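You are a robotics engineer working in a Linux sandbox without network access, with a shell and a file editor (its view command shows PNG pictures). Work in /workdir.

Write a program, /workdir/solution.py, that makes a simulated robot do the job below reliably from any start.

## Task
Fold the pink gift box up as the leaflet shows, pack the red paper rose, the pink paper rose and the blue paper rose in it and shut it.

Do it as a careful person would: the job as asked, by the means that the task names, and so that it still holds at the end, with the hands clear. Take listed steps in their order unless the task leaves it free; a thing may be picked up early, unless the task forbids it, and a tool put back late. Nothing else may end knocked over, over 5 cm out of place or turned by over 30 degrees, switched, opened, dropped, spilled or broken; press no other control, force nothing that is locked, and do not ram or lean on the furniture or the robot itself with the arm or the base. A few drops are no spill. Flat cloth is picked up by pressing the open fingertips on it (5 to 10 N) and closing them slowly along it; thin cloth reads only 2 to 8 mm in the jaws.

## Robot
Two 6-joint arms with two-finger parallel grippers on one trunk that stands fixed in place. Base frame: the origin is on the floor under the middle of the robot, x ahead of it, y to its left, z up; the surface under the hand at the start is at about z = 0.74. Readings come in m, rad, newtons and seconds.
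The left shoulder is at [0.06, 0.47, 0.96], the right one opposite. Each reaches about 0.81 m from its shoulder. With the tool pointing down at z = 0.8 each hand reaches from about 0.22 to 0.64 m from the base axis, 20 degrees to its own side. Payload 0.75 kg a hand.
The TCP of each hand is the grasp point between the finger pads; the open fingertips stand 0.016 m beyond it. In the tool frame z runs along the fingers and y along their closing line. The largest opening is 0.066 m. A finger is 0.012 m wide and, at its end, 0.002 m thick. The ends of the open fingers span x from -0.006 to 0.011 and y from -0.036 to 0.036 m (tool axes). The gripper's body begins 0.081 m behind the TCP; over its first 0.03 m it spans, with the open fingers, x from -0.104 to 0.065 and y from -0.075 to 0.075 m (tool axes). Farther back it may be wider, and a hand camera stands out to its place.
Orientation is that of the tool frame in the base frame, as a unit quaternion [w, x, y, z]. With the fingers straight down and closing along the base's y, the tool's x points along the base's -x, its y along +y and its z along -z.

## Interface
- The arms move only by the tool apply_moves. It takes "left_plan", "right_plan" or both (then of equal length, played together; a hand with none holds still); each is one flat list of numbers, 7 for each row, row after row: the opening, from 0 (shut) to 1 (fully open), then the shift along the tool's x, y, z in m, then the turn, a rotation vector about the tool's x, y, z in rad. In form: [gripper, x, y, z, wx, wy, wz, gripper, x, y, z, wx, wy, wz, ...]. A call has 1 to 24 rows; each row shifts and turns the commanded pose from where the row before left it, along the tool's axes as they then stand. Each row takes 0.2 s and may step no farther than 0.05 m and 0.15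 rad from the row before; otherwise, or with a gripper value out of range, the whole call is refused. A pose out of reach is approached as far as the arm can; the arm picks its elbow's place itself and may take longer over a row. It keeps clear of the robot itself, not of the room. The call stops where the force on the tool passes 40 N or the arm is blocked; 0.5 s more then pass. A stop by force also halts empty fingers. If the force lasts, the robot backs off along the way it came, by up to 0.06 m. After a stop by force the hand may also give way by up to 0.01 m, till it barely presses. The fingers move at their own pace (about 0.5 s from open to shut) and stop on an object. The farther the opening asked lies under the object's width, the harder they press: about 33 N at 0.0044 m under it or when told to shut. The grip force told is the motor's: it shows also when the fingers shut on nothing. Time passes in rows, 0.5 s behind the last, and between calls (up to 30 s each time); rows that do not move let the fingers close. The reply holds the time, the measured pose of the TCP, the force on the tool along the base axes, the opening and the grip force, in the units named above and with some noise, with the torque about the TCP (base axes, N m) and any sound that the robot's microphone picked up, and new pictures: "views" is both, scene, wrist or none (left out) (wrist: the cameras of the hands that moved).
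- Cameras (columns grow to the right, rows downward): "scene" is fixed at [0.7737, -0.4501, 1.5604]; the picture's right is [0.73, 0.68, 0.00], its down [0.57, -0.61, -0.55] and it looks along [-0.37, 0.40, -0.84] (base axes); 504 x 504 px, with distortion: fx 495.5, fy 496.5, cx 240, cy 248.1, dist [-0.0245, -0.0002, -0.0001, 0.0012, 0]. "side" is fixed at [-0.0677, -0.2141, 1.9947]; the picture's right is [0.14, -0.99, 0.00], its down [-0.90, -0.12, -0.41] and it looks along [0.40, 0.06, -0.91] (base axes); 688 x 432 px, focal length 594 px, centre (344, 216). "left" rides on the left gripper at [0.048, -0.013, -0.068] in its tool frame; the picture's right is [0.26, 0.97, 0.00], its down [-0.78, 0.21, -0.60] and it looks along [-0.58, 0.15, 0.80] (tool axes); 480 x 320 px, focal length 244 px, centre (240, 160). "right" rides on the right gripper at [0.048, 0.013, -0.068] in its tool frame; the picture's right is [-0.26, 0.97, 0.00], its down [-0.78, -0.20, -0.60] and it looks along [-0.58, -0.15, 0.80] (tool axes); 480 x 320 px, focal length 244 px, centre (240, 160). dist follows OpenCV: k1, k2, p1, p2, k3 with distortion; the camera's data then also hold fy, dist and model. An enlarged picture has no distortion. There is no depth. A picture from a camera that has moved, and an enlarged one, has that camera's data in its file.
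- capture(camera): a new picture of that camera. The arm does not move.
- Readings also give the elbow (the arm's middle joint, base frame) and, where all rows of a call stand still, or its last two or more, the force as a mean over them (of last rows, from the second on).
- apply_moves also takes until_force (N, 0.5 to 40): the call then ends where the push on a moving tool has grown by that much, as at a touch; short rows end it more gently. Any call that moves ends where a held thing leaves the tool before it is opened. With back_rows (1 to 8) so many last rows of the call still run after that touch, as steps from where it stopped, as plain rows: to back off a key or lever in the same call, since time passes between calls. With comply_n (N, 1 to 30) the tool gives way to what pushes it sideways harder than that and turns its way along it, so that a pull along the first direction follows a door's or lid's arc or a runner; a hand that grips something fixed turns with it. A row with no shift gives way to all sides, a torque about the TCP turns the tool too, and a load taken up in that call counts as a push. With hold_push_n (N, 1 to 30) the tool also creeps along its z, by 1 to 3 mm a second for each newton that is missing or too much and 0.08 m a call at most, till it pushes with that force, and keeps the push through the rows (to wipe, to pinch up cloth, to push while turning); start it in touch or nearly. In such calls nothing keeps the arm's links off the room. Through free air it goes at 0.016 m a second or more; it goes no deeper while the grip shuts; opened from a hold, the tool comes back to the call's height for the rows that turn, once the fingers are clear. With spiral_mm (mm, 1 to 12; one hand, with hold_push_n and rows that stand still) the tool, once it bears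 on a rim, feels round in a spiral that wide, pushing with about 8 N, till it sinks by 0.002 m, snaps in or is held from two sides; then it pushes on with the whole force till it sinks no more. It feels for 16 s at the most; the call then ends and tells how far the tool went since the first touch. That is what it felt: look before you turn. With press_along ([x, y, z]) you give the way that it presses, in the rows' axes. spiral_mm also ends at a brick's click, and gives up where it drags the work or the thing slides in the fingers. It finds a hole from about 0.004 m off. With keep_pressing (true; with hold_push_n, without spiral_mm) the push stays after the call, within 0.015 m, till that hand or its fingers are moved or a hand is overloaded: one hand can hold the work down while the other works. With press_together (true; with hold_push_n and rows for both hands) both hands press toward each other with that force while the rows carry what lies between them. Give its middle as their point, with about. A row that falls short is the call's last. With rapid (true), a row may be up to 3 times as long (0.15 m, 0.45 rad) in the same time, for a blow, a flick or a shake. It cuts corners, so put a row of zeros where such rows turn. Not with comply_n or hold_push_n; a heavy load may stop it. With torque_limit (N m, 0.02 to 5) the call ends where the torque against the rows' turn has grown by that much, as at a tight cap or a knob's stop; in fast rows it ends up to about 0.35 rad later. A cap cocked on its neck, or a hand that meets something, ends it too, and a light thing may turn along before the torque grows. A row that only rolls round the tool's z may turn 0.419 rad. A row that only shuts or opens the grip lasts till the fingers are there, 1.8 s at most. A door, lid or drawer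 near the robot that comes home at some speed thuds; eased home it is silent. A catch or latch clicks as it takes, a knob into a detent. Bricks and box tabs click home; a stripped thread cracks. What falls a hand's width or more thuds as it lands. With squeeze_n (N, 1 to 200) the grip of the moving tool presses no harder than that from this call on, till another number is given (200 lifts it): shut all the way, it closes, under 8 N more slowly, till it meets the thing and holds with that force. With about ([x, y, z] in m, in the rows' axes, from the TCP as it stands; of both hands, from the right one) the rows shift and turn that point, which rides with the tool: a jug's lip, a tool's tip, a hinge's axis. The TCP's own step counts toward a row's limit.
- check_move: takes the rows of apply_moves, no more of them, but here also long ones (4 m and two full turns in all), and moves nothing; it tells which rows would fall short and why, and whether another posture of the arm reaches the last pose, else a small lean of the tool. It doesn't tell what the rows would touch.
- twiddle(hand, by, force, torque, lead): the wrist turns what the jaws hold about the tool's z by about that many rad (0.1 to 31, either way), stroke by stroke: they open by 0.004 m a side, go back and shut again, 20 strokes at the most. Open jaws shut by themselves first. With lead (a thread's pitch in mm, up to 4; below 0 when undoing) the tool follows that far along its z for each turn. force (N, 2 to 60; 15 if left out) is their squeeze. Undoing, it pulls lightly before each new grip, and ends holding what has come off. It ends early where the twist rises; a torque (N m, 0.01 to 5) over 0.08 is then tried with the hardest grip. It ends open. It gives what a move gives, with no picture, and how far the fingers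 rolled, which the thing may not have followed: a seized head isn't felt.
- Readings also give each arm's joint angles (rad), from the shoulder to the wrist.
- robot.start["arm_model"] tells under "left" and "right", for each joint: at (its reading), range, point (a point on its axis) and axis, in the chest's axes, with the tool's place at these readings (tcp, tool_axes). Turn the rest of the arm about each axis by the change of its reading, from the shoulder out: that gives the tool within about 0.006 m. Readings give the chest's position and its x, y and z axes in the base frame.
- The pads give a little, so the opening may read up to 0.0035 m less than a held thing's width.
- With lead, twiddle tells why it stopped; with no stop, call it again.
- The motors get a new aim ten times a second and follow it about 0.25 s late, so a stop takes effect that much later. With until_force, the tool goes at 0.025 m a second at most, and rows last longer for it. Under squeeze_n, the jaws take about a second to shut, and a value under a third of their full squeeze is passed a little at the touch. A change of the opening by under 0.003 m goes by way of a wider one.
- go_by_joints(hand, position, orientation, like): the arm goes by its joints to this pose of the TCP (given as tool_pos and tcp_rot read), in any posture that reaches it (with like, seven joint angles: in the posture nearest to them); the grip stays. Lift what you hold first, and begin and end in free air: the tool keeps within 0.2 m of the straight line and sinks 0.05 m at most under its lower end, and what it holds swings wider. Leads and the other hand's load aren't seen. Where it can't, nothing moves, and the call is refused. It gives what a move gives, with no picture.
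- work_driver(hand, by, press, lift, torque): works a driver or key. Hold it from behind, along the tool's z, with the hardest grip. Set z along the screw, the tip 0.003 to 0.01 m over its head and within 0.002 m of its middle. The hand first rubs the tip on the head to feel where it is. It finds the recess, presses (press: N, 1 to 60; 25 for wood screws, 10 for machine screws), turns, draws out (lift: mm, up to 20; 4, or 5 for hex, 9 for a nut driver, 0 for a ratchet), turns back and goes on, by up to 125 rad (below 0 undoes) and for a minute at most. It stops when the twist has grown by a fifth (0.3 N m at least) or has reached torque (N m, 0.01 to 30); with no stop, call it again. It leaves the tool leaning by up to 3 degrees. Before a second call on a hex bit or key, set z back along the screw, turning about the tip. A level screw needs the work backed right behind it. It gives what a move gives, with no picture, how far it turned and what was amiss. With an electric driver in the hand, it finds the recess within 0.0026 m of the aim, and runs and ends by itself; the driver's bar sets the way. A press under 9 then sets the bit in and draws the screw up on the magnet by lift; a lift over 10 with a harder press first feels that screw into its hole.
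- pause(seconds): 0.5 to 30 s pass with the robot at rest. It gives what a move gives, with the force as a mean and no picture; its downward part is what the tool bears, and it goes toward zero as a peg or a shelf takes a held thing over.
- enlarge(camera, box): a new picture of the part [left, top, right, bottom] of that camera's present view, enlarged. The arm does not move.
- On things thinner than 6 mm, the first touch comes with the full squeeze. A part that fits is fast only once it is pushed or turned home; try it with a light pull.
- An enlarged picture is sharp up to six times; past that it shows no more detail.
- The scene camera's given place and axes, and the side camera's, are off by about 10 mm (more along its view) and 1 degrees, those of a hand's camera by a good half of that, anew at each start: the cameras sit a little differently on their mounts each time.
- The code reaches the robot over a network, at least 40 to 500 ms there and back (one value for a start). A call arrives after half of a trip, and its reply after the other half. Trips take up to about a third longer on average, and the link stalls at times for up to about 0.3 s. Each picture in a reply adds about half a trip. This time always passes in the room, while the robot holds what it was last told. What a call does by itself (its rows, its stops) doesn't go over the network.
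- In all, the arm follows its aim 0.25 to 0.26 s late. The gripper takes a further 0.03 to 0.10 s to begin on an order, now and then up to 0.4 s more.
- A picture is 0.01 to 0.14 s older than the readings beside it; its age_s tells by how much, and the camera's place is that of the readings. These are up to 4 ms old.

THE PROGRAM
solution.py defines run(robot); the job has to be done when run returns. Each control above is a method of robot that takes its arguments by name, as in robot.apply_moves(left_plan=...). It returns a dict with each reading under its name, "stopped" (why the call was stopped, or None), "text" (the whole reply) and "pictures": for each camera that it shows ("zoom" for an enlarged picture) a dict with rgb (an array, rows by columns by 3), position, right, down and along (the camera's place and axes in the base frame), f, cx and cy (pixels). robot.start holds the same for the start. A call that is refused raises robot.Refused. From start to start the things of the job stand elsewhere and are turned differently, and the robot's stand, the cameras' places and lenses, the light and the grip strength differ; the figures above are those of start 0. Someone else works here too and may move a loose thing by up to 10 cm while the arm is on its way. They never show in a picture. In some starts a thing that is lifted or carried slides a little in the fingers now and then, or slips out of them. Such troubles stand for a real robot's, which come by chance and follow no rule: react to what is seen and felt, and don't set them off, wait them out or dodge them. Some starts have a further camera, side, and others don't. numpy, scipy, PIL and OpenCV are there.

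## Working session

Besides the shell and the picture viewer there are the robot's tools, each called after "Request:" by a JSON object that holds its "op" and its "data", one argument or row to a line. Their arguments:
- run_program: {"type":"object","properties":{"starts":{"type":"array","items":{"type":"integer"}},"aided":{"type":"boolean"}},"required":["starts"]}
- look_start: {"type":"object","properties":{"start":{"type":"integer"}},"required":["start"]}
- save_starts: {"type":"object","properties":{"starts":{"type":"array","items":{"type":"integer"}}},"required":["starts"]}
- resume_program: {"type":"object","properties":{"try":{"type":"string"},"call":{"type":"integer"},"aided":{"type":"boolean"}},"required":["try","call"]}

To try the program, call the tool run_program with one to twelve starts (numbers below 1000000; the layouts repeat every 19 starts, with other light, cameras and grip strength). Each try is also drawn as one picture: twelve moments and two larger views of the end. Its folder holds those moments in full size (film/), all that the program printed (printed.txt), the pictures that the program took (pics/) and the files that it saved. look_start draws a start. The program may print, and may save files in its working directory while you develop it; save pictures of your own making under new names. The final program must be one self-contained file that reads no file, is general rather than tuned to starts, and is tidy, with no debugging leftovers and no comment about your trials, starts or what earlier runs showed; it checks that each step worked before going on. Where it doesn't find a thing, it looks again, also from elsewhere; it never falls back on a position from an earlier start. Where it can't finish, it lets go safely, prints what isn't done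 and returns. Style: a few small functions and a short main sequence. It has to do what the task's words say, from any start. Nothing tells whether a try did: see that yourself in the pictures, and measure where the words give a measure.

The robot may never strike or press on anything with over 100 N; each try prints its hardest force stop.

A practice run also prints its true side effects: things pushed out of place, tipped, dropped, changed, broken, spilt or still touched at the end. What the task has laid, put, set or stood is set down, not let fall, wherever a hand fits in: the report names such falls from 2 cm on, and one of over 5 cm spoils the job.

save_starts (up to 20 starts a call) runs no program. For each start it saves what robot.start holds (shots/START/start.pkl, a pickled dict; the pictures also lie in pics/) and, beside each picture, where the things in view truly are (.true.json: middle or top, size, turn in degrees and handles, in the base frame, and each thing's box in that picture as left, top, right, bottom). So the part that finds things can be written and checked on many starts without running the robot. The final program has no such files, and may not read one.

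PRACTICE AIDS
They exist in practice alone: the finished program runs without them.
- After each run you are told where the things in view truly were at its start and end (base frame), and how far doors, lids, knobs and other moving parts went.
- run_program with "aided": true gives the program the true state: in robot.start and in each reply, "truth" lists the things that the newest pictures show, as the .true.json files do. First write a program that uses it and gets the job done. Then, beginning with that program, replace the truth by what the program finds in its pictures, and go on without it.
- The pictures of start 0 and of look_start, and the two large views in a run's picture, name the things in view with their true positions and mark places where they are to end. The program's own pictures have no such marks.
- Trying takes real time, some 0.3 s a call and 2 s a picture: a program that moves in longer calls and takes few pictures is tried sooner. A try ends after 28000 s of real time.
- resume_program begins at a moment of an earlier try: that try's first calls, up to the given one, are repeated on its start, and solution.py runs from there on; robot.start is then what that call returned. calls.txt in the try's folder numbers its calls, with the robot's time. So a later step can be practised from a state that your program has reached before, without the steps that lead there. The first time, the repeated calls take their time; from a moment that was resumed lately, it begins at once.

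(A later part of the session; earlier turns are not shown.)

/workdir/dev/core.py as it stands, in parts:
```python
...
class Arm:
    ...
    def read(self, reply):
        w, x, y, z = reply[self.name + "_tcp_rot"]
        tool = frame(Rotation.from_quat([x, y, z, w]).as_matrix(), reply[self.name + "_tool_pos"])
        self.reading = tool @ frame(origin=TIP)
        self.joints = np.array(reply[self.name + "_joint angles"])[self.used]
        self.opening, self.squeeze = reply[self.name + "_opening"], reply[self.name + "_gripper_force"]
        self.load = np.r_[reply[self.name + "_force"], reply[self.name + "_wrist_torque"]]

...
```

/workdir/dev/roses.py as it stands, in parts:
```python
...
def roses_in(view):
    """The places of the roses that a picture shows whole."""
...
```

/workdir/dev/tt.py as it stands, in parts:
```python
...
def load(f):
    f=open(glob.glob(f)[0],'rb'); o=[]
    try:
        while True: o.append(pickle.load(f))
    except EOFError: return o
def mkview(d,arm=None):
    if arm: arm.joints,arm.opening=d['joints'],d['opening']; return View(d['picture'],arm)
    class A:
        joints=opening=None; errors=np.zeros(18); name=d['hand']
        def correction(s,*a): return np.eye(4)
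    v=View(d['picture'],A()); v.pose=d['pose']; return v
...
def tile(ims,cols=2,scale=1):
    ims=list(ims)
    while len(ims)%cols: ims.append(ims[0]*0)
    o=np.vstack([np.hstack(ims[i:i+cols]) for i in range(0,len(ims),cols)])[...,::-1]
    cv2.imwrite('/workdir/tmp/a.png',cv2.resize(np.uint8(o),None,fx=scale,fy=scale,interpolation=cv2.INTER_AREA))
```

```bash
cd /workdir; cat dev/moves.py dev/dbg.py
```

```text
# ---------------------------------------------------------------- moving and holding the box

# where the box lies for the several steps: there both hands reach what they must
SIDES_PLACE, FRONT_PLACE, WINGS_PLACE, LID_PLACE = (0.368, -0.085, 0), (0.333, -0.053, 0), (0.375, -0.03, 0), (0.305, -0.05, 0)


def drag(rig, box, target):
    """Slides the box over the table with the shut fingers on its base and lid. It takes both hands to turn it."""
    def at(hand, place, height=CARD, push=NO_PUSH):
        spot = carry(planar(*place), [0, spots[hand] * MM, 0])
        return hand_pose(planar(*spot[:2]), (0, 0, height), (0, 20 * HANDS[hand]), 90 * HANDS[hand]), 0, push

    def pulling(hand, place):
        way = gap(at(hand, box.place)[0], at(hand, target)[0])[:2]
        return at(hand, place, push=pressing(14, (5.7 + 0.8 * HANDS[hand]) * way / max(0.008, np.linalg.norm(way))))
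    spots = {"right": -165, "left": 25}
    if at("right", box.place)[0][0, 3] < 0.255 or any(rig.arms["left"].ease(at("left", box.place, height)[0]) < 1 for height in (-15, 90)):
        spots, target = {"right": 0}, np.r_[target[:2], box.place[2]]
    for hand in spots:
        rig.hop(hand, at(hand, box.place, 55)[0], 0.08, grip=0)
        rig.fly(hand, at(hand, box.place, 9)[0])
        rig.move({hand: [at(hand, box.place), at(hand, box.place, push=pressing(14))]})
    end = target + 0.15 * (target - box.place)      # the fingers creep on the card
    rig.move({hand: [pulling(hand, box.place), pulling(hand, end)] for hand in spots}, step=0.012)
    rig.move({hand: [at(hand, end, push=pressing(force)) for force in (9, 3)] + [at(hand, end, 6), at(hand, end, 75)] for hand in spots})
    box.place = np.array(target)


def hold(rig, hand, box, point, lean, height=CARD, push=pressing(20)):
    """Presses the box on the table with the shut fingers, leaning toward the hand's own side."""
    def at(lift):
        return hand_pose(box.pose, (*point, height + 0.5 + lift), (0, HANDS[hand] * lean), HANDS[hand] * 90)
    rig.hop(hand, at(25 if height > CARD else 47), 0.09, grip=0)
    rig.fly(hand, at(6))
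    rig.move({hand: [(at(0), 0, NO_PUSH), (at(0), 0, push)]})


def let_go(rig, hand):
    pose = rig.arms[hand].goal
    rig.go(hand, lifted(pose, 0.004), lifted(pose, 0.08))


# ---------------------------------------------------------------- raising a flat panel
# One fingertip presses the card down behind the crease. The other pinches the panel's edge, lifts it as the hand
# rolls, and then bends it far over as the fingers close, because the crease springs back by two fifths.

SEATED = -2.6       # the roll at which the outer fingertip stands on the table


def straddle(hinge, spin, back, roll, opening, force=0, lift=0, pinch=0):
    """The inner fingertip stands on the card, back mm behind the hinge; the hand is rolled inward about it."""
    inner = np.array([-back, 0, CARD + lift])
    pose = hand_pose(hinge, inner + about(1, -roll)[:, 0] * (opening / 2 + 1.4), (-roll, 0), spin)
    down = np.array([0, 0, -force])
    return pose, np.clip((opening - pinch) / 66, 0, 1), np.r_[down, np.cross(carry(hinge, inner * MM) - pose[:3, 3], down)]


def panel_edge(depth, back, angle):
    """The panel's outer corner, seen from the inner fingertip."""
    return [back, -CARD / 2] + depth * heading(angle) + CARD / 2 * heading(angle - 90)


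def carrying_roll(depth, back, start, angle):
    """Roll that keeps the edge, met at the angle start, at the same place on the outer finger."""
    x, z = panel_edge(depth, back, start)
    up = z + x * np.radians(2.3)
    x, z = panel_edge(depth, back, angle)
    return np.degrees(np.arctan2(z, x) - np.arcsin(up / np.hypot(x, z)))


def touching_opening(depth, back, angle, roll):
    """Opening at which the outer finger touches the panel."""
    a, r = np.radians([angle, roll])
    by_edge = panel_edge(depth, back, angle) @ (heading(roll) - 0.08 * heading(roll + 90))
    by_tip = (back * np.sin(a) + CARD / 2 * (1 + np.cos(a))) / np.sin(a - r) if angle - roll > 80 else 0
    return max(by_edge, by_tip) - 1.4


def fold_steps(depth, back, start, top, most_roll):
    """Panel angles and hand rolls of a pass: the edge is first carried on the outer finger, then it slides along it."""
    roll, steps = 0, []
    for angle in np.linspace(start, top, int((top - start) / 3) + 2)[1:]:
        if angle - roll < 65:
            roll = carrying_roll(depth, back, start, angle)
            if roll > most_roll + 1:
                break
        else:
            x, z = panel_edge(min(0.72 * depth, back - 9), back, angle)
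            roll = min(most_roll, roll + 1.8, np.degrees(np.arctan2(z, x)) if angle > 120 else 90)
            x, z = panel_edge(depth, back, angle)
            if x + (z - 2) * np.tan(np.radians(roll + 4)) < 1.5:
                break
        steps.append((angle, roll))
    return steps[::-2][::-1]


def fold_pass(rig, hand, hinge, spin, depth, start, top, most_roll):
    """Bends a panel of this depth from the angle start toward top, as far as one grip takes it."""
    arm, press, flat = rig.arms[hand], 27, start < 8
    reach = back = min(46, 63 - depth * heading(start) @ [1, -0.05])
    seated = SEATED if flat else -1.1
    pinch = [5, 3.3, 2.7, 2] if flat else [3.5, 2.5, 1.5, 0] if start < 24 else [1.5, 1.5, 1, 0]

    def stance(*numbers, **more):
        return straddle(hinge, spin, back, *numbers, **more)

    def bend(steps):
        """Follows the steps and tells by how much farther than reckoned the edge was felt."""
        rig.follow(hand, [stance(roll, touching_opening(depth, reach, angle, roll), press - np.interp(angle, [100, 130], [0, 6]),
                                 pinch=np.interp(angle - roll, [15, 25, 35, 50], pinch)) for angle, roll in steps])
        return (arm.opening / MM + arm.squeeze / 20 - touching_opening(depth, reach, *steps[-1])) / heading(steps[-1][1])[0]
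    rig.hop(hand, stance(seated, 66, lift=50)[0], grip=1)
    rig.fly(hand, stance(seated, 66, lift=7)[0])
    rig.move({hand: [stance(seated, 66, lift=1), stance(seated, 66, press)]})
    press -= np.clip(arm.load[2] - 27, 0, 8)
    if start == 0 and arm.load[2] > 15:       # the touch tells the card's true height
        inner = min(carry(inverse(hinge) @ arm.pose, np.outer([1, -1], [0, arm.opening / 2, 0])), key=lambda tip: tip[0])
        arm.correct(arm.errors - np.eye(18)[11] * np.clip(inner[2] / MM - CARD, -3, 3) * MM)
    for roll in (seated, seated, -2.0, -1.2) if flat else [seated] * (2 if start < 24 else 1):
        reach += bend([(start, roll)]) * (start < 24)
    for part in filter(len, np.split(fold_steps(depth, reach, start, top, most_roll), [1, 2, 3, 5, 8] if flat else [])):
        reach += bend(part)
        angle, roll = part[-1]
        if flat and arm.squeeze < 2:
            break
    else:
        for _ in range(5 if start > 24 and top > 145 else 0):
            if arm.pose[2, 3] > arm.goal[2, 3] + 0.0025:
                rig.wait(2)
        rig.wait(3 if flat else 5)
    opening = arm.opening / MM
    rig.follow(hand, [stance(roll, wider, 14) for wider in np.linspace(opening, 66, int((66 - opening) / 10) + 2)])
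    rig.follow(hand, [stance(roll, 66, lift=4), stance(roll, 66, lift=30), stance(0, 66, lift=50)])


# ---------------------------------------------------------------- the ears and the front

def fold_ear(rig, hand, box, side, end, start):
    """Pinches the ear at a corner (given by the signs of its X and Y) and swings it far round."""
    def at(angle, height=24):
        x, y = [71.5, 73.3] + 36 * heading(90 + angle)
        return hand_pose(box.pose, (side * x, end * y, height), (0, 0), side * end * (max(angle, -3) - 90))
    rig.hop(hand, at(start, 65), grip=0.6)
    rig.fly(hand, at(start))
    if start < -3:
        rig.go(hand, at(-3), grip=0.3, step=0.008)
        start = -3
    rig.go(hand, at(start), grip=0.01)
    rig.go(hand, *map(at, np.linspace(start, 150, 11)[1:]), swing=0.14)
    rig.wait(5)
    rig.go(hand, *map(at, np.linspace(150, 88, 4)[1:]), swing=0.14)
    rig.go(hand, at(88), grip=0.35)
    rig.go(hand, at(88, 75))


def wall_point(angles, along, out=CARD / 2):
    """(Y, Z) on the inner wall, this far from its crease; the angles are those of front wall, wall top and inner wall."""
    wall, top, inner = np.cumsum(angles)
    return [76.5, CARD / 2] + 43.2 * heading(wall) + 6.7 * heading(top) + along * heading(inner) + out * heading(inner - 90)


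def front_stance(box, tip, lean, opening, finger=0, aside=0, force=0):
    """The tip of the finger toward the lid (-1) or away from it (1), or their middle (0), is at (Y, Z)."""
    middle = tip - finger * opening / 2 * heading(-lean)
    return hand_pose(box.pose, (38 * aside, *middle), (10 * aside, lean)), np.clip(opening / 66, 0, 1), pressing(force)


def raise_front(rig, box):
    """Scoops up the inner wall, pinches it, bends its crease and swings the front wall up by it."""
    bent = box.angles["wall top"] + box.angles["inner wall"]

    def scoop(bend, off=0):
        tip = wall_point((0, 3, bend - 3), 40.5) - np.interp(bend, [20, 70], [9, 15]) * heading(67) + [off, 0]
        return front_stance(box, tip, 20, 26, 1, -0.6)

    def pinched(wall, lean, opening=0, force=0):
        return front_stance(box, wall_point((wall, 3, 87 - lean - wall), 25, 0), lean, opening, 0, -0.6, force)
    rig.hop("left", lifted(scoop(bent, 8)[0], 0.04), grip=0.4)
    rig.fly("left", scoop(bent, 8)[0])
    rig.move({"left": [scoop(bend) for bend in np.linspace(bent, 68, 6)]})
    rig.move({"left": [pinched(0, 20, 3), pinched(0, 20)]}, step=0.005)
    rig.follow("left", [pinched(0, lean, force=14) for lean in (15, 5, -5, -15, -22)])
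    rig.wait(4)
    rig.follow("left", [pinched(wall, -10) for wall in range(0, 81, 10)])
    rig.wait(4)
    rig.follow("left", [pinched(wall, -10) for wall in (70, 60, 50)] + [pinched(48, -10, 30)])
    rig.go("left", lifted(rig.arms["left"].goal, 0.05))


def closing(box, opening, height, force=0):
    """One finger stands outside the upright front wall, the other inside the inner wall."""
    return front_stance(box, np.array([78 - max(0, 9 - opening) / 2, height]), 3, opening, 1, 1, force)


def roll_front(rig, box):
    """Pushes the front wall upright and rolls the inner wall in over the ears."""
    def pushing(angles, off=0):
        return front_stance(box, wall_point(angles, 28, CARD) + [off, 0], 22, 48, -1, 1)

    def rolling(slope):
        top, lean = np.interp(slope, [175, 240], [20, 50]), np.interp(slope, [185, 230], [20, 4])
        tip = wall_point((91, top, slope - 91 - top), 29, 3)
        return front_stance(box, tip, lean, (np.interp(slope, [170, 195], [90, 78]) - tip[0]) / heading(lean)[0], -1, 1)

    angles = np.array([box.angles[name] for name in FRONT])
    start, grip, _ = pushing(angles, 12)
    rig.hop("left", lifted(start, 0.04), 0.11, grip=grip)
    rig.fly("left", start)
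    rig.move({"left": [pushing(np.maximum(angles, least)) for least in ((55, 10, 48), (72, 13, 54), (90, 17, 58))]}, step=0.012)
    rig.follow("left", [rolling(slope) for slope in (175, 180, 185, 190, 195, 205, 215, 225, 232) if slope > 90 + angles[1:].sum()], step=0.012)
    rig.follow("left", [closing(box, *stage) for stage in ((24, 22), (22, 19), (18, 17), (12, 16), (6, 15))])


def lock_front(rig, box):
    """The left hand pinches the two walls together and the right presses the wall top, until the tabs click home."""
    def at(y, height, force=0):
        return hand_pose(box.pose, (-49, y, height), (-11, -15), -90), 0, pressing(force)
    clicks = rig.clicks
    for count, y in enumerate((68, 65.5, 70.5)):
        rig.follow("left", [closing(box, 0, 14, 4)])
        rig.wait(4)
        rig.follow("left", [closing(box, 7.7, 17, 4)])
        if count == 0:
            rig.go("right", hand_pose(box.pose, (0, -30, 70), (0, -30), -90), at(-10, 70)[0])
            rig.fly("right", at(y, 70)[0])
        rig.fly("right", at(y, 55)[0])
        rig.move({"right": [at(y, 47)]})
        for force in (18, 24, 29, 33):
            rig.move({"right": [at(y, 45, force)], "left": [closing(box, 7.7, 16, force / 2 - 2)]})
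            rig.wait(2)
            if rig.clicks > clicks + 1 or rig.arms["right"].load[2] > 31:
                break
        rig.wait(3)
        rig.move({"right": [at(y, 48), at(y, 62)]})
        if rig.clicks > clicks + 1:
            break
    rig.move({"right": [at(y, 70), at(-40, 80)]})
    clear = frame(origin=box.pose[:3, 1] * 0.008) @ rig.arms["left"].pose
    rig.go("left", clear, grip=1)
    rig.wait(1.5)
    rig.go("left", lifted(clear, 0.07))


# ---------------------------------------------------------------- the lid

def lid_point(wall, lid, along, out=CARD / 2):
    """(Y, Z) on the lid, this far from its crease; the angles are those of the back wall and the lid."""
    return ([76.5, CARD / 2] + 43.5 * heading(wall) + along * heading(wall + lid) + out * heading(wall + lid - 90)) * [-1, 1]


def lift_lid(rig, box):
    """Pinches the flap and swings lid and back wall up as one. A light pull keeps the crease between them straight."""
    flap, start = box.angles["flap"], np.maximum(0, [box.angles[name] for name in LID])

    def pinching(wall, lid=0, pull=0, opening=0):
        lean = min(wall + lid + flap - 88, 24)
        grip = lid_point(wall, lid, 142.7 + pull, 0) + 21 * heading(92 - lean)
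        return hand_pose(box.pose, (0, *grip), (0, lean)), opening / 66, NO_PUSH
    first = pinching(*start)[0]
    rig.hop("right", first @ frame(origin=(0, 0, -0.03)), first[2, 3] - TABLE_Z + 0.05, grip=0.33)
    rig.fly("right", first)
    rig.move({"right": [pinching(*start)]})
    rig.follow("right", [pinching(start[0] + (72 - start[0]) * share, start[1] * max(0, 1 - 3 * share), 7 * min(1, 3 * share))
                         for share in np.linspace(0, 1, 14)[1:]])
    rig.wait(5)
    rig.follow("right", [pinching(62, pull=3), pinching(52), pinching(44), pinching(42, opening=30)])
    rig.go("right", rig.arms["right"].goal @ frame(origin=(0, 0, -0.04)))


def pushing_lid(box, wall, lid, overlap, off=0):
    """The shut fingers push from behind; their tips reach this far down from the lid's far end."""
    slope = wall + lid
    lean = np.interp(slope, [25, 90], [-48, -35])
    tip = lid_point(wall, lid, 142.7, CARD + off) + overlap * heading(-max(slope, 111 + lean))
    return hand_pose(box.pose, (0, *tip), (0, lean)), 0, NO_PUSH


def push_lid(rig, box, end):
    """Pushes the back wall upright and the lid to the angle end. The fingers slide up the lid, so that the wall yields first."""
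    wall, lid = box.angles["back wall"], box.angles["lid"]
    first, bent = pushing_lid(box, wall, lid, 32)[0], 1.3 * lid + 8
    rig.hop("right", frame(origin=-box.pose[:3, 1] * 0.025) @ first, first[2, 3] - TABLE_Z + 0.09, grip=0)
    path = [pushing_lid(box, wall + (90 - wall) * share, lid + (bent - lid) * min(1, 3 * share), 32 - 14 * share)
            for share in np.linspace(0, 1, int((90 - wall) / 7) + 2)]
    rig.follow("right", path + [pushing_lid(box, 90, angle, 18) for angle in np.linspace(bent, max(end, bent), 8)[1:]])
    if np.linalg.norm(gap(rig.arms["right"].pose, pushing_lid(box, 90, max(end, bent), 18)[0])[:3]) > 0.022:
        raise Failed("the lid is stuck")


def tuck_flap(rig, box):
    """The left hand cradles the lid's edge between its fingers, bends the flap in and lowers the lid; the right backs the wall."""
    def cradling(slope, flap, opening, off=(0, 0)):
        face = lid_point(90, slope - 90, 142.7, 0) + 20 * heading(180 - slope - flap) + CARD / 2 * heading(270 - slope - flap)
        return hand_pose(box.pose, (0, *face + (opening / 2 + 0.7) * heading(138) + off), (0, 42)), opening / 66, NO_PUSH

    def backing(off=0):
        return hand_pose(box.pose, (0, -79.2 - off, 37), (0, -35)), 0, NO_PUSH

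    def shutting(slope, lean, off=0, force=0):
        middle = lid_point(90, slope - 90, 130, CARD / 2 + off) + 12.7 * heading(-lean)
        return hand_pose(box.pose, (0, *middle), (0, lean)), 24 / 66, pressing(force)
    flap, pose = box.angles["flap"], rig.arms["left"].goal
    rig.go("left", lifted(pose, 0.004), frame(origin=box.pose[:3, 1] * 0.05) @ lifted(pose, 0.02))
    rig.fly("left", cradling(150, flap, 31, (60, 20))[0], cradling(150, flap, 31, (10, 22))[0], grip=31 / 66)
    rig.move({"left": [cradling(150, flap, 31), cradling(155, flap, 31)]}, step=0.01)
    rig.go("right", lifted(rig.arms["right"].goal, 0.02), lifted(backing(15)[0], 0.06))
    rig.fly("right", backing(12)[0])
    leads = {hand: np.zeros(3) for hand in HANDS}
    for stage in ((155, flap, 31), (156, 85, 31), (158, 108, 31), (160, 108, 24), (165, 108, 24), (170, 106, 24)):
        rig.insist({"left": cradling(*stage), "right": backing()}, leads)
    rig.move({"left": [shutting(170, 42), shutting(171, 25), shutting(173, 8)], "right": [backing()] * 3}, step=0.008)
    rig.move({"left": [shutting(181, 0), shutting(181, 0, force=4)]}, step=0.006)
    rig.wait(5)
    rig.move({"left": [shutting(180, 0, 2), shutting(180, 0, 50)]})
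    rig.move({"right": [backing(5), backing(30)]}, step=0.01)
    rig.go("right", lifted(backing(30)[0], 0.08))

import pickle, time, os
np.set_printoptions(precision=1,suppress=True,linewidth=200)
LOG=open('log.txt','w')
def log(*a): print(*a,file=LOG,flush=True)
TRUE={'far side':'left side','near side':'right side','far front ear':'left front ear','near front ear':'right front ear','far back ear':'left back ear','near back ear':'right back ear','far wing':'left lid wing','near wing':'right lid wing','flap':'lid flap'}
SHORT={'far side':'Fs','near side':'Ns','far front ear':'FF','near front ear':'NF','far back ear':'FB','near back ear':'NB','front wall':'fw','wall top':'wt','inner wall':'iw','back wall':'bw','lid':'lid','far wing':'Fw','near wing':'Nw','flap':'fl'}
TEXTS=set(); TEXT=open('texts.txt','w')
class Spy:
    """wraps the robot, keeps the truth"""
    def __init__(s,robot):
        s._r=robot; s.Refused=robot.Refused; s.start=robot.start; s.truth={}; s.roses=[]; s.n=0; s.fresh=set(); s.clock=0; s.eat(robot.start)
    def eat(s,r):
        s.clock=r.get('clock',s.clock)
        roses=[t['centre'] for t in r.get('truth',[]) if t['name']=='paper rose']
        if roses: s.roses=roses
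        for t in r.get('truth',[]):
            k=t['name'].replace('pink gift box','').strip(); s.truth[k]=t; s.fresh.add(k)
        if 'click' in r['text'] or 'thud' in r['text']: log('   call',s.n,'SOUND',[l for l in r['text'].split('\n') if 'sound' in l or 'click' in l or 'thud' in l])
        if r['stopped'] and 'left the tool' not in r['stopped']: log('   call',s.n,'STOPPED',re.sub(r'.the readings.*measured one','',r['stopped'])[:300])
        extra=[l for l in r['text'].split('\n') if not re.match(r'(left|right|clock|chest|stopped|heard|picture|truth)',l) and l.strip() and re.sub(r'[-\d.]+','',l)[:40] not in TEXTS]
        for l in extra: TEXTS.add(re.sub(r'[-\d.]+','',l)[:40]); print(s.n,l[:400],file=TEXT,flush=True)
        if 'out of reach' in r['text']: log('   call',s.n,[l[:150] for l in r['text'].split('\n') if 'out of reach' in l])
        return r
    def __getattr__(s,n):
        def f(**k):
            try: r=getattr(s._r,n)(**k)
            except s.Refused as e: s.n+=1; log('   call',s.n,'REFUSED',str(e)[:200]); raise
            s.n+=1; return s.eat(r)
        return f
    def now(s,n): return s.truth.get(TRUE.get(n,n),{}).get('now',np.nan)
    def angles(s):
        return ' '.join(f"{v}={s.now(k):.0f}" for k,v in SHORT.items() if abs(s.now(k))>1.5)
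    def place(s):
        t=s.truth.get('',dict(centre=[np.nan]*3,yaw=np.nan)); return np.array([t['centre'][0],t['centre'][1],np.radians((t['yaw']%360)-180)])
MEM={}; SNAPS=open('snaps.pkl','wb'); VIEWS=open('looks.pkl','wb'); U=np.array([1e3,1e3,57.3])
def mark(rig,name):
    log(f'== [{rig.robot.n}] {rig.robot.clock:.0f}s',name,'|',rig.robot.angles(),rig.robot.place()*U)
    MEM['stage']=name; pickle.dump(dict(arms={h:a.__dict__ for h,a in rig.arms.items()},extra={k:vars(v) if isinstance(v,(Box,Room)) else v for k,v in MEM.items()},n=rig.robot.n,truth=rig.robot.truth),SNAPS); SNAPS.flush()
def begin(robot): return Rig(Spy(robot))
def restore(robot,blob):
    import base64
    d=pickle.loads(base64.b64decode(blob)); rig=Rig.__new__(Rig); rig.robot=Spy(robot); rig.robot.n=d['n']; rig.reply=robot.start; rig.arms={}; rig.clicks=0
    rig.robot.truth={**d.get('truth',{}),**rig.robot.truth}
    for h,a in d['arms'].items(): rig.arms[h]=Arm.__new__(Arm); rig.arms[h].parked=False; rig.arms[h].__dict__.update(a)
    for k,c in (('box',Box),('room',Room)):
        if k in d['extra']: MEM[k]=c.__new__(c); vars(MEM[k]).update(d['extra'][k])
    MEM['stage']=d['extra']['stage']
    return rig,MEM.get('box'),MEM.get('room')
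VERB=open('verb.txt','w')
def state(rig,tag,*hands):
    s=''; box=MEM['box'].pose
    for h in hands:
        a=rig.arms[h]; p=carry(inverse(box),a.pose[:3,3])*1e3; g=gap(a.goal,a.pose)
        s+=f" {h[0]}:{p} m{np.round(g[:3]@box[:3,:3]*1e3)} F{np.round(a.load[:3]@box[:3,:3])} op{a.opening*1e3:.1f},{a.squeeze:.0f}N"
    print(f'[{rig.robot.n}]',tag,s,'|',' '.join(f'{SHORT[k]}={rig.robot.now(k):.0f}' for k in SHORT if abs(rig.robot.now(k)-SEEN.get(k,0))>=1 and not SEEN.update({k:rig.robot.now(k)})),np.round(rig.robot.place()*U),file=VERB,flush=True)
SEEN={}
def wrap(owner,name):
    def deco(f):
        old=owner[name] if isinstance(owner,dict) else getattr(owner,name)
        new=lambda *a,**k: f(old,*a,**k)
        if isinstance(owner,dict): owner[name]=new
        else: setattr(owner,name,new)
    return deco
G=globals(); LAST={}
@wrap(Rig,'look')
def _(old,rig,hand,*a,**k):
    v=old(rig,hand,*a,**k); LAST['look']=LAST.get('look',-1)+1
    pickle.dump(dict(picture=v.picture,pose=v.pose,hand=hand,joints=v.joints,opening=v.opening,n=rig.robot.n,box=rig.robot.place(),roses=rig.robot.roses,guess='box' in MEM and (MEM['box'].place,dict(MEM['box'].angles)),
        angles={k:rig.robot.now(k) for k in SHORT}),VIEWS); VIEWS.flush()
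    return v
@wrap(Match,'misfit')
def _(old,m):
    LAST['misfit']=r=old(m); return r
@wrap(G,'observe')
def _(old,rig,box,hand,point,loose=(),*a,**k):
    n=LAST.get('look',-1); rig.robot.fresh=set()
    try: v=old(rig,box,hand,point,loose,*a,**k)
    except Failed: log('   observe FAILED',LAST['misfit']); raise
    if '' not in rig.robot.fresh: rig.wait(.5)
    log(f'[{rig.robot.n}] see#{LAST["look"]}{"*"*(LAST["look"]-n-1)} {hand[0]} mf{LAST["misfit"]*1e3:.1f} at',np.round(box.place*U),'err',(box.place-rig.robot.place())*U,' '.join(f'{SHORT[k]}={box.angles[k]:.0f}/{rig.robot.now(k):.0f}' for k in SHORT if k in loose or abs(box.angles[k]-rig.robot.now(k))>12))
    return v
@wrap(G,'least_squares')
def _(old,*a,**k):
    LAST['fit']=r=old(*a,**k); return r
@wrap(G,'measure_camera')
def _(old,*a):
    r=old(*a); LAST['good']=LAST.get('good','')+'01'[r is not None]; return r
@wrap(G,'fit_arms')
def _(old,rig,box,views):
    LAST['good']=''; p=box.place; r=old(rig,box,views); f=LAST['fit'].fun
    log(f'[{rig.robot.n}] calib',r,LAST['good'],f'std {f.std():.2f} max {abs(f).max():.1f} seed err',(p-rig.robot.place())*U,'err',(box.place-rig.robot.place())*U); return r
def rose_errors(rig,roses):
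    return ' '.join(f"{c}{np.round(p*1e3)}e{min([np.linalg.norm(p-t[:2]) for t in rig.robot.roses]+[9])*1e3:.0f}" for c,p in roses.items())
@wrap(G,'sight_rose')
def _(old,rig,room,colour):
    n=LAST.get('look',-1); old(rig,room,colour); log(f'[{rig.robot.n}] sight{"*"*(LAST["look"]-n-1)}',rose_errors(rig,{colour:room.roses[colour]}))
@wrap(G,'carry_rose')
def _(old,rig,hand,room,box,colour,start,end,*a):
    old(rig,hand,room,box,colour,start,end,*a); r=np.allclose(room.roses[colour],end[:2,3])
    log(f'[{rig.robot.n}] carry',hand[0],colour,r,np.round(start[:2,3]*1e3),np.round(end[:2,3]*1e3),f'lean {np.degrees(np.arccos(-start[2,2])):.0f}'); return r
def traced(name):
    @wrap(G,name)
    def _(old,rig,*a,**k):
        print(f'>[{rig.robot.n}] {name}',[round(float(x)) for x in a if isinstance(x,(int,float))],file=VERB)
        LAST['in']=name; r=old(rig,*a,**k); LAST['in']=''; return r
VERBOSE=()
for n_ in 'drag hold fold_pass fold_ear raise_front roll_front lock_front lift_lid push_lid tuck_flap carry_rose'.split(): traced(n_)
@wrap(Rig,'move')
def _(old,rig,paths,*a,**k):
    r=old(rig,paths,*a,**k)
    if LAST.get('in'): LAST['h']=list(paths); state(rig,'',*paths)
    return r
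@wrap(Rig,'anchor')
def _(old,rig,hand):
    old(rig,hand); print(f'[{rig.robot.n}] anchor',hand,file=VERB)
@wrap(Rig,'wait')
def _(old,rig,t):
    old(rig,t)
    if LAST.get('in'): state(rig,'w',*LAST['h'])
@wrap(G,'release')
def _(old,rig):
    import sys,traceback
    e=sys.exc_info()[1]
    if e: log(f'[{rig.robot.n}] EXC',repr(e),[(f.name,f.lineno) for f in traceback.extract_tb(e.__traceback__) if f.name not in '_ <lambda> play'.split()])
    LAST['in']=''; old(rig)
def play(robot,last=None,first=None):
    import traceback
    rig=restore(robot,BLOB)[0] if 'BLOB' in G else begin(robot); first=first or MEM.get('stage','clear'); on=False; M=MEM
    try:
        if 'box' not in M:
            M['box'],views=attempt(rig,find_blank); M['room']=attempt(rig,survey,views); log(rose_errors(rig,M['room'].roses))
        for name,*step in plan(M['room'],M['box']):
            on|=first in name
            if on: mark(rig,name); attempt(rig,*step,box=M['box'])
            if last and last in name: break
        release(rig); mark(rig,'DONE')
    except Exception as e:
        release(rig); mark(rig,'FAILED')
def run(robot): play(robot)
```

```bash
cd /workdir; sed -n '/raise the near side/,$p' runs/075_start13/log.txt | cut -c1-200 | head -50; cat tmp/ov.py; cat dev/tt.py
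```

```text
== [407] 710s raise the near side | Fs=90 FF=-16 FB=-16 [386. -81.  -2.]
[411] see#54 r mf0.3 at [380. -81.  -2.] err [-5.8 -0.1  0.4] Ns=1/1
   call 416 STOPPED stopped in row 1 (right hand): the force on the tool passed its limit at 40 N 
[432] see#55 r mf0.1 at [395. -80.  -4.] err [-7.2 -0.4 -0.2] Ns=8/9
[452] see#56 r mf2.8 at [371. -82.  -2.] err [-8.6 -2.4  0.3] 
[473] see#57 r mf1.0 at [374. -78.  -2.] err [-6.5 -0.3  0.8] Ns=28/29
[486] see#58 r mf2.2 at [390. -79.  -4.] err [-5.9 -1.3  0.3] Ns=30/30
   call 495 STOPPED stopped in row 4 (right hand): the force on the tool passed its limit at 40 N 
[508] see#59 r mf0.4 at [373. -86.  -2.] err [-6.5 -2.6 -0.2] 
   call 514 STOPPED stopped in row 11 (right hand): the force on the tool passed its limit at 40 N 
[523] see#60 r mf0.6 at [403. -86.  -3.] err [-6.8  0.1  0. ] Ns=33/32
[543] see#61 r mf0.8 at [366. -88.  -1.] err [-9.5 -2.3  0.2] 
[556] see#62 r mf0.1 at [387. -84.  -2.] err [-6.4  1.7 -0.2] Ns=60/60
   observe FAILED 0.02661430164851946
[579] EXC Failed('the box does not look as expected') [('attempt', 1571), ('raise_panel', 1438), ('observe', 870)]
[595] see#68** r mf13.9 at [392. -87.  -3.] err [-8.3 -1.1  0.8] FF=41/-16 NF=0/-36 NB=0/-36
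   observe FAILED 0.026651373772706755
[607] EXC Failed('the box does not look as expected') [('attempt', 1571), ('raise_panel', 1438), ('observe', 870)]
[623] see#74** r mf14.6 at [392. -85.  -3.] err [-7.7  0.8  0.6] Ns=78/94 FF=46/-16 NF=0/-36 NB=0/-36
   observe FAILED 0.025992508128292936
[635] EXC Failed('the box does not look as expected') [('attempt', 1571), ('raise_panel', 1438), ('observe', 870)]
[639] EXC Failed(Failed('the box does not look as expected')) [('attempt', 1575)]
== [639] 1185s FAILED | Fs=88 Ns=94 FF=-16 NF=-36 FB=-16 NB=-36 [400. -86.  -4.]
exec(open('/workdir/dev/tt.py').read())
L=load(f'/workdir/runs/{sys.argv[1]}*/looks.pkl'); ims=[]
for i in map(int,sys.argv[2:]):
    d=L[i]; v=mkview(d); ang={**dict.fromkeys(PANELS,0.),**{k:(0 if np.isnan(a) else a) for k,a in d['angles'].items()}}
    m=Match(v,d['box'],ang,[],(.004,.0015)).solve(); print(i,round(m.misfit()*1e3,1),round(m.cost(m.x,1)),(m.x[:3]-d['box'])*U); ims.append(overlay(m))
tile(ims,2,.6)
"""offline tests"""
import pickle,glob,time,sys
for p in open('/workdir/dev/PARTS').read().split(): exec(open('/workdir/'+p).read())
np.set_printoptions(precision=1,suppress=True,linewidth=200)
U=np.array([1e3,1e3,57.3])
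def load(f):
    f=open(glob.glob(f)[0],'rb'); o=[]
    try:
        while True: o.append(pickle.load(f))
    except EOFError: return o
def mkview(d,arm=None):
    if arm: arm.joints,arm.opening=d['joints'],d['opening']; return View(d['picture'],arm)
    class A:
        joints=opening=None; errors=np.zeros(18); name=d['hand']
        def correction(s,*a): return np.eye(4)
    v=View(d['picture'],A()); v.pose=d['pose']; return v
def overlay(m,x=None):
    x=m.x if x is None else x; v=m.view
    r=BLANK.draw(v,*m.scene(x),1,m.cuts(x,1))*v.known-v.card
    o=np.dstack([128+127*r,128+127*r*0+40*v.card-20,128-127*r])*(0.4+0.6*v.known[...,None])
    return np.hstack([v.rgb,o]).astype(np.uint8)
def tile(ims,cols=2,scale=1):
    ims=list(ims)
    while len(ims)%cols: ims.append(ims[0]*0)
    o=np.vstack([np.hstack(ims[i:i+cols]) for i in range(0,len(ims),cols)])[...,::-1]
    cv2.imwrite('/workdir/tmp/a.png',cv2.resize(np.uint8(o),None,fx=scale,fy=scale,interpolation=cv2.INTER_AREA))
```

```bash
cd /workdir; cut -c1-200 runs/075_start4/log.txt | head -42; sed -n '/pack the roses/,$p' runs/075_start4/log.txt | cut -c1-200 | head -30
```

```text
   call 48 ["right hand out of reach, approached as far as the arm can: row 9 (row 9: the arm would meet the robot's body; short by 0.001 m and 0.07 rad)"]
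[65] calib True 1111111111111 std 0.75 max 2.8 seed err [  3.7 -16.5   3.8] err [4.4 1.9 0.1]
red[325.  99.]e4 pink[498.  59.]e5 blue[539. -14.]e5
== [108] 145s clear the roses off the work place |  [ 349. -161.  -39.]
[112] sight red[326.  98.]e5
   call 120 STOPPED stopped in row 13 (left hand): the arm was blocked (hand on something outside); the commanded pose is now the measured one
[124] carry l red False [326.  98.] [450. 255.] lean 12
[130] sight red[333.  97.]e5
[143] carry l red True [333.  97.] [450. 255.] lean 12
[147] sight pink[499.  59.]e6
[160] carry l pink True [499.  59.] [495. 105.] lean 12
[164] sight blue[540. -15.]e5
[177] carry l blue True [540. -15.] [555.  60.] lean 34
== [177] 250s lay the blank out |  [ 349. -161.  -39.]
[185] see#28 r mf0.1 at [ 353. -159.  -39.] err [4.3 1.7 0.2] 
[196] see#29 r mf0.1 at [371. -83. -37.] err [ 4.5  2.2 -0.2] 
   call 205 STOPPED stopped in row 10 (right hand): the force on the tool passed its limit at 40 N 
[218] see#30 r mf0.1 at [368. -80. -27.] err [ 3.8  1.9 -0.2] 
   call 227 STOPPED stopped in row 6 (right hand): the force on the tool passed its limit at 40 N 
[240] see#31 r mf0.3 at [368. -80. -24.] err [ 4.   2.8 -0.4] 
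   call 249 STOPPED stopped in row 7 (right hand): the force on the tool passed its limit at 40 N 
[262] see#32 r mf0.1 at [368. -79. -20.] err [ 4.3  3.2 -0. ] 
[280] see#33 r mf0.2 at [356. -88. -13.] err [2.8 1.6 0.1] 
[298] see#34 r mf0.1 at [386. -78. -10.] err [2.4 0.7 0.4] 
[298] EXC Failed('the box could not be brought within reach of both hands') [('attempt', 1571), ('lay_out', 1429), ('settle', 1423)]
[306] see#35 r mf0.1 at [385. -78. -10.] err [1.5 0.7 0.4] 
[309] see#36 r mf0.1 at [387. -78. -10.] err [3.  1.1 0.3] 
[327] see#37 r mf0.1 at [372. -84.  -3.] err [5.2 3.1 0.1] 
[388] calib True 11111111111111 std 0.78 max 2.8 seed err [5.2 3.1 0.1] err [3.6 2.5 0.2]
== [388] 613s raise the far side |  [367. -87.  -3.]
[393] see#52 r mf1.0 at [371. -83.  -3.] err [ 3.8  4.2 -0.1] Fs=1/1
[412] see#53 r mf1.7 at [362. -89.  -3.] err [3.1 0.7 0.2] Fs=11/11
[426] see#54 r mf2.3 at [356. -89.  -3.] err [ 3.6  3.5 -0.1] Fs=21/22
[440] see#55 r mf1.2 at [350. -93.  -3.] err [ 4.2  2.2 -0.1] Fs=40/38
[458] see#57* r mf0.1 at [346. -95.  -3.] err [3.8 0.7 0.1] Fs=82/82
[476] see#58 r mf1.5 at [382. -82.  -3.] err [3.6 1.2 0.3] 
[494] see#59 r mf2.1 at [371. -82.  -2.] err [3.6 2.5 0.4] Fs=85/84 FF=-0/-0 FB=1/0
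[512] see#60 r mf2.8 at [364. -81.  -1.] err [1.8 2.7 0.6] Fs=90/90 FF=-16/-16 FB=-16/-17
== [512] 892s raise the near side | Fs=90 FF=-16 FB=-17 [362. -84.  -2.]
[516] see#61 r mf0.7 at [365. -83.  -1.] err [3.2 1.3 0.6] Ns=-1/1
[536] see#62 r mf0.9 at [372. -82.  -2.] err [5.  1.2 0. ] Ns=16/17
[550] see#63 r mf1.0 at [373. -79.  -2.] err [3.6 3.  0.8] Ns=37/37
== [1181] 2220s pack the roses | Fs=89 Ns=91 FF=90 NF=90 FB=86 NB=87 fw=89 wt=82 iw=97 bw=43 Fw=98 Nw=102 fl=63 [307. -50.   0.]
[1187] see#107 l mf0.1 at [311. -49.   1.] err [3.8 0.8 0.6] 
[1243] EXC Failed('the red rose was not found') [('attempt', 1571), ('pack_roses', 1528), ('sight_rose', 961)]
[1251] see#122 r mf0.1 at [311. -51.   1.] err [ 3.9 -0.9  0.8] 
[1257] see#123 l mf0.1 at [312. -48.   1.] err [4.8 2.  0.7] 
[1313] EXC Failed('the red rose was not found') [('attempt', 1571), ('pack_roses', 1528), ('sight_rose', 961)]
[1321] see#138 r mf0.1 at [312. -50.   1.] err [ 4.6 -0.   0.7] 
[1327] see#139 l mf0.1 at [312. -49.   1.] err [4.7 1.2 0.6] 
[1383] EXC Failed('the red rose was not found') [('attempt', 1571), ('pack_roses', 1528), ('sight_rose', 961)]
[1387] EXC Failed(Failed('the red rose was not found')) [('attempt', 1575)]
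== [1387] 2463s FAILED | Fs=89 Ns=91 FF=90 NF=90 FB=86 NB=87 fw=89 wt=82 iw=97 bw=43 Fw=98 Nw=102 fl=63 [307. -50.   0.]
```

```bash
cd /workdir; python3 - <<'E'
exec(open('/workdir/dev/tt.py').read())
L=load('runs/075_start4/looks.pkl')
ims=[]
for i in (108,109,110,111,112,115,116,117,118):
    d=L[i]; v=mkview(d); r=roses_in(v); print(i,{k:np.round(p*1e3) for k,p in r.items()}); ims.append(np.clip(v.rgb,0,255))
tile(ims,3,.8)
E
```

```text
108 {}
109 {'red': array([448., 257.])}
110 {}
111 {'red': array([447., 257.])}
112 {'pink': array([493., 107.]), 'blue': array([555.,  63.])}
115 {'blue': array([557.,  63.])}
116 {'red': array([448., 256.])}
117 {'red': array([447., 256.]), 'pink': array([494., 108.]), 'blue': array([558.,  66.])}
118 {'red': array([447., 256.]), 'pink': array([493., 107.])}
```

View /workdir/tmp/a.png

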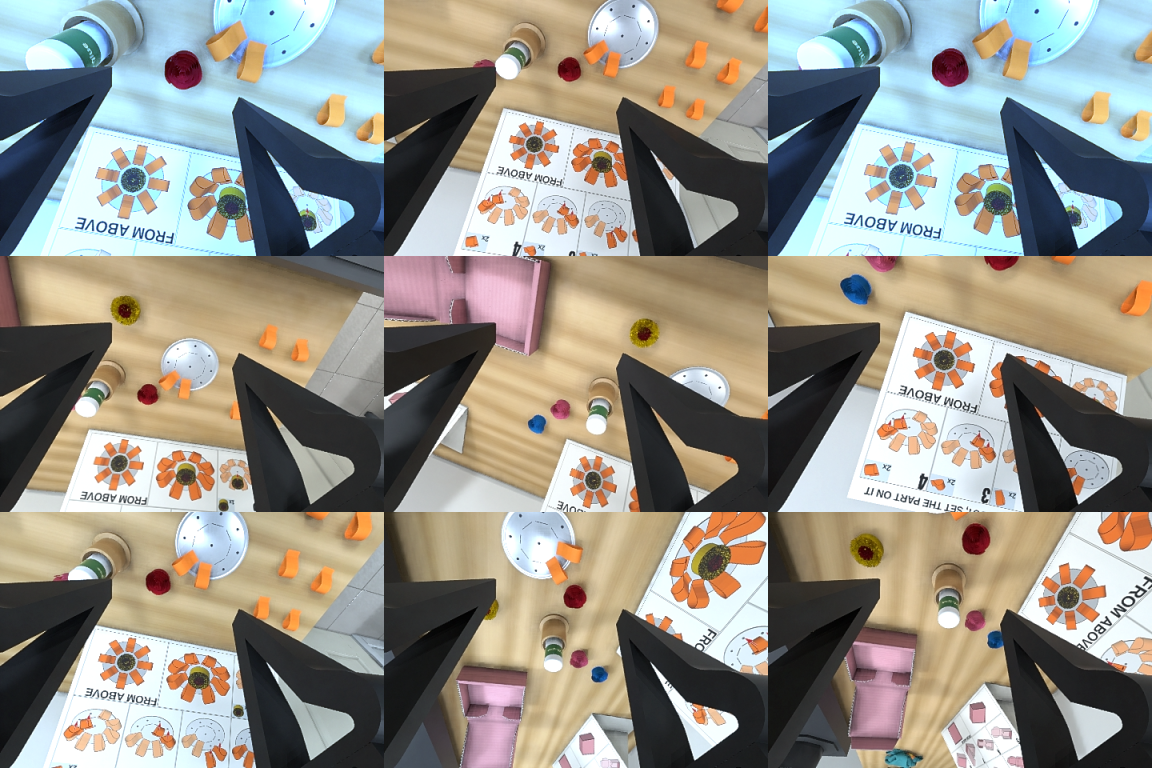

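```bash
cd /workdir; sed -n '/raise the far side/,/fold the back ears/p' runs/075_start17/log.txt | cut -c1-150 | sed 's/err \[[^]]*\]//; s/the force on the tool passed its limit//' ; python3 tmp/ov.py 075_start13 63 64 65 66
```

```text
== [289] 582s raise the far side |  [365. -87.   4.]
[294] see#46 r mf1.6 at [366. -86.   4.]  Fs=0/0
[314] see#47 r mf1.3 at [362. -89.   3.]  Fs=26/22
[327] see#48 r mf1.0 at [350. -92.   4.]  Fs=40/37
[340] see#49 r mf1.5 at [343. -96.   4.]  Fs=83/81
[358] see#50 r mf0.1 at [377. -78.  -1.]  
   call 364 STOPPED stopped in row 10 (right hand):  at 40 N 
[373] see#51 r mf1.3 at [346. -83.   1.]  Fs=82/81 FF=-1/-1 FB=-1/-1
[393] see#52 r mf0.1 at [377. -82.  -2.]  
[415] see#54* r mf0.1 at [373. -82.  -0.]  Fs=98/97 FF=10/-42 FB=-42/-42
== [415] 917s raise the near side | Fs=97 FF=-42 FB=-42 [372. -84.   0.]
[419] see#55 r mf0.3 at [374. -81.   0.]  Ns=0/0
[435] see#56 r mf0.5 at [373. -83.   0.]  Ns=0/0
[451] see#57 r mf0.1 at [374. -82.   0.]  Ns=1/0
[468] see#58 r mf0.5 at [373. -81.   0.]  Ns=1/0
[484] see#59 r mf0.7 at [372. -81.   0.]  Ns=1/0
[500] see#60 r mf0.5 at [373. -81.   0.]  Ns=2/0
[517] see#61 r mf0.5 at [370. -81.   1.]  Ns=1/0
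[533] see#62 r mf0.5 at [374. -84.   1.]  Ns=0/0
[550] see#63 r mf0.7 at [371. -83.   1.]  Ns=0/0
[567] see#64 r mf0.7 at [372. -84.   1.]  Ns=1/0
[584] see#65 r mf0.4 at [369. -82.   1.]  Ns=-1/0
[601] see#66 r mf0.5 at [369. -85.   1.]  Ns=1/0
[620] see#67 r mf0.8 at [370. -82.   1.]  Ns=8/11
[634] see#68 r mf1.3 at [370. -83.   1.]  Ns=31/31
   call 640 STOPPED stopped in row 15 (right hand):  at 40 N 
[649] see#69 r mf0.3 at [385. -80.  -1.]  Ns=37/36
[658] EXC Failed('the near side does not stay up') [('attempt', 1571), ('raise_panel', 1445)]
[666] see#70 r mf0.1 at [390. -78.  -1.]  
[670] see#71 r mf0.1 at [390. -78.  -1.]  Ns=80/80
[690] see#72 r mf0.1 at [370. -83.   0.]  
   call 696 STOPPED stopped in row 15 (right hand):  at 40 N 
[705] see#73 r mf0.1 at [395. -84.  -4.]  Ns=81/81 NF=-1/-1 NB=-2/-1
   call 716 STOPPED stopped in row 4 (right hand):  at 40 N 
[729] see#74 r mf0.1 at [376. -86.  -1.]  
[744] see#75 r mf0.1 at [381. -86.  -2.]  Ns=95/96 NF=-44/-43 NB=-42/-43
== [744] 1653s fold the back ears | Fs=96 Ns=96 FF=-41 NF=-43 FB=-42 NB=-43 [379. -88.  -2.]
63 0.1 284 [-4.   0.2  0.6]
64 0.1 214 [-6.4  1.9  0.4]
65 0.2 115 [-7.8  1.   0.6]
66 0.1 210 [-6.1 -1.2  0.5]
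```

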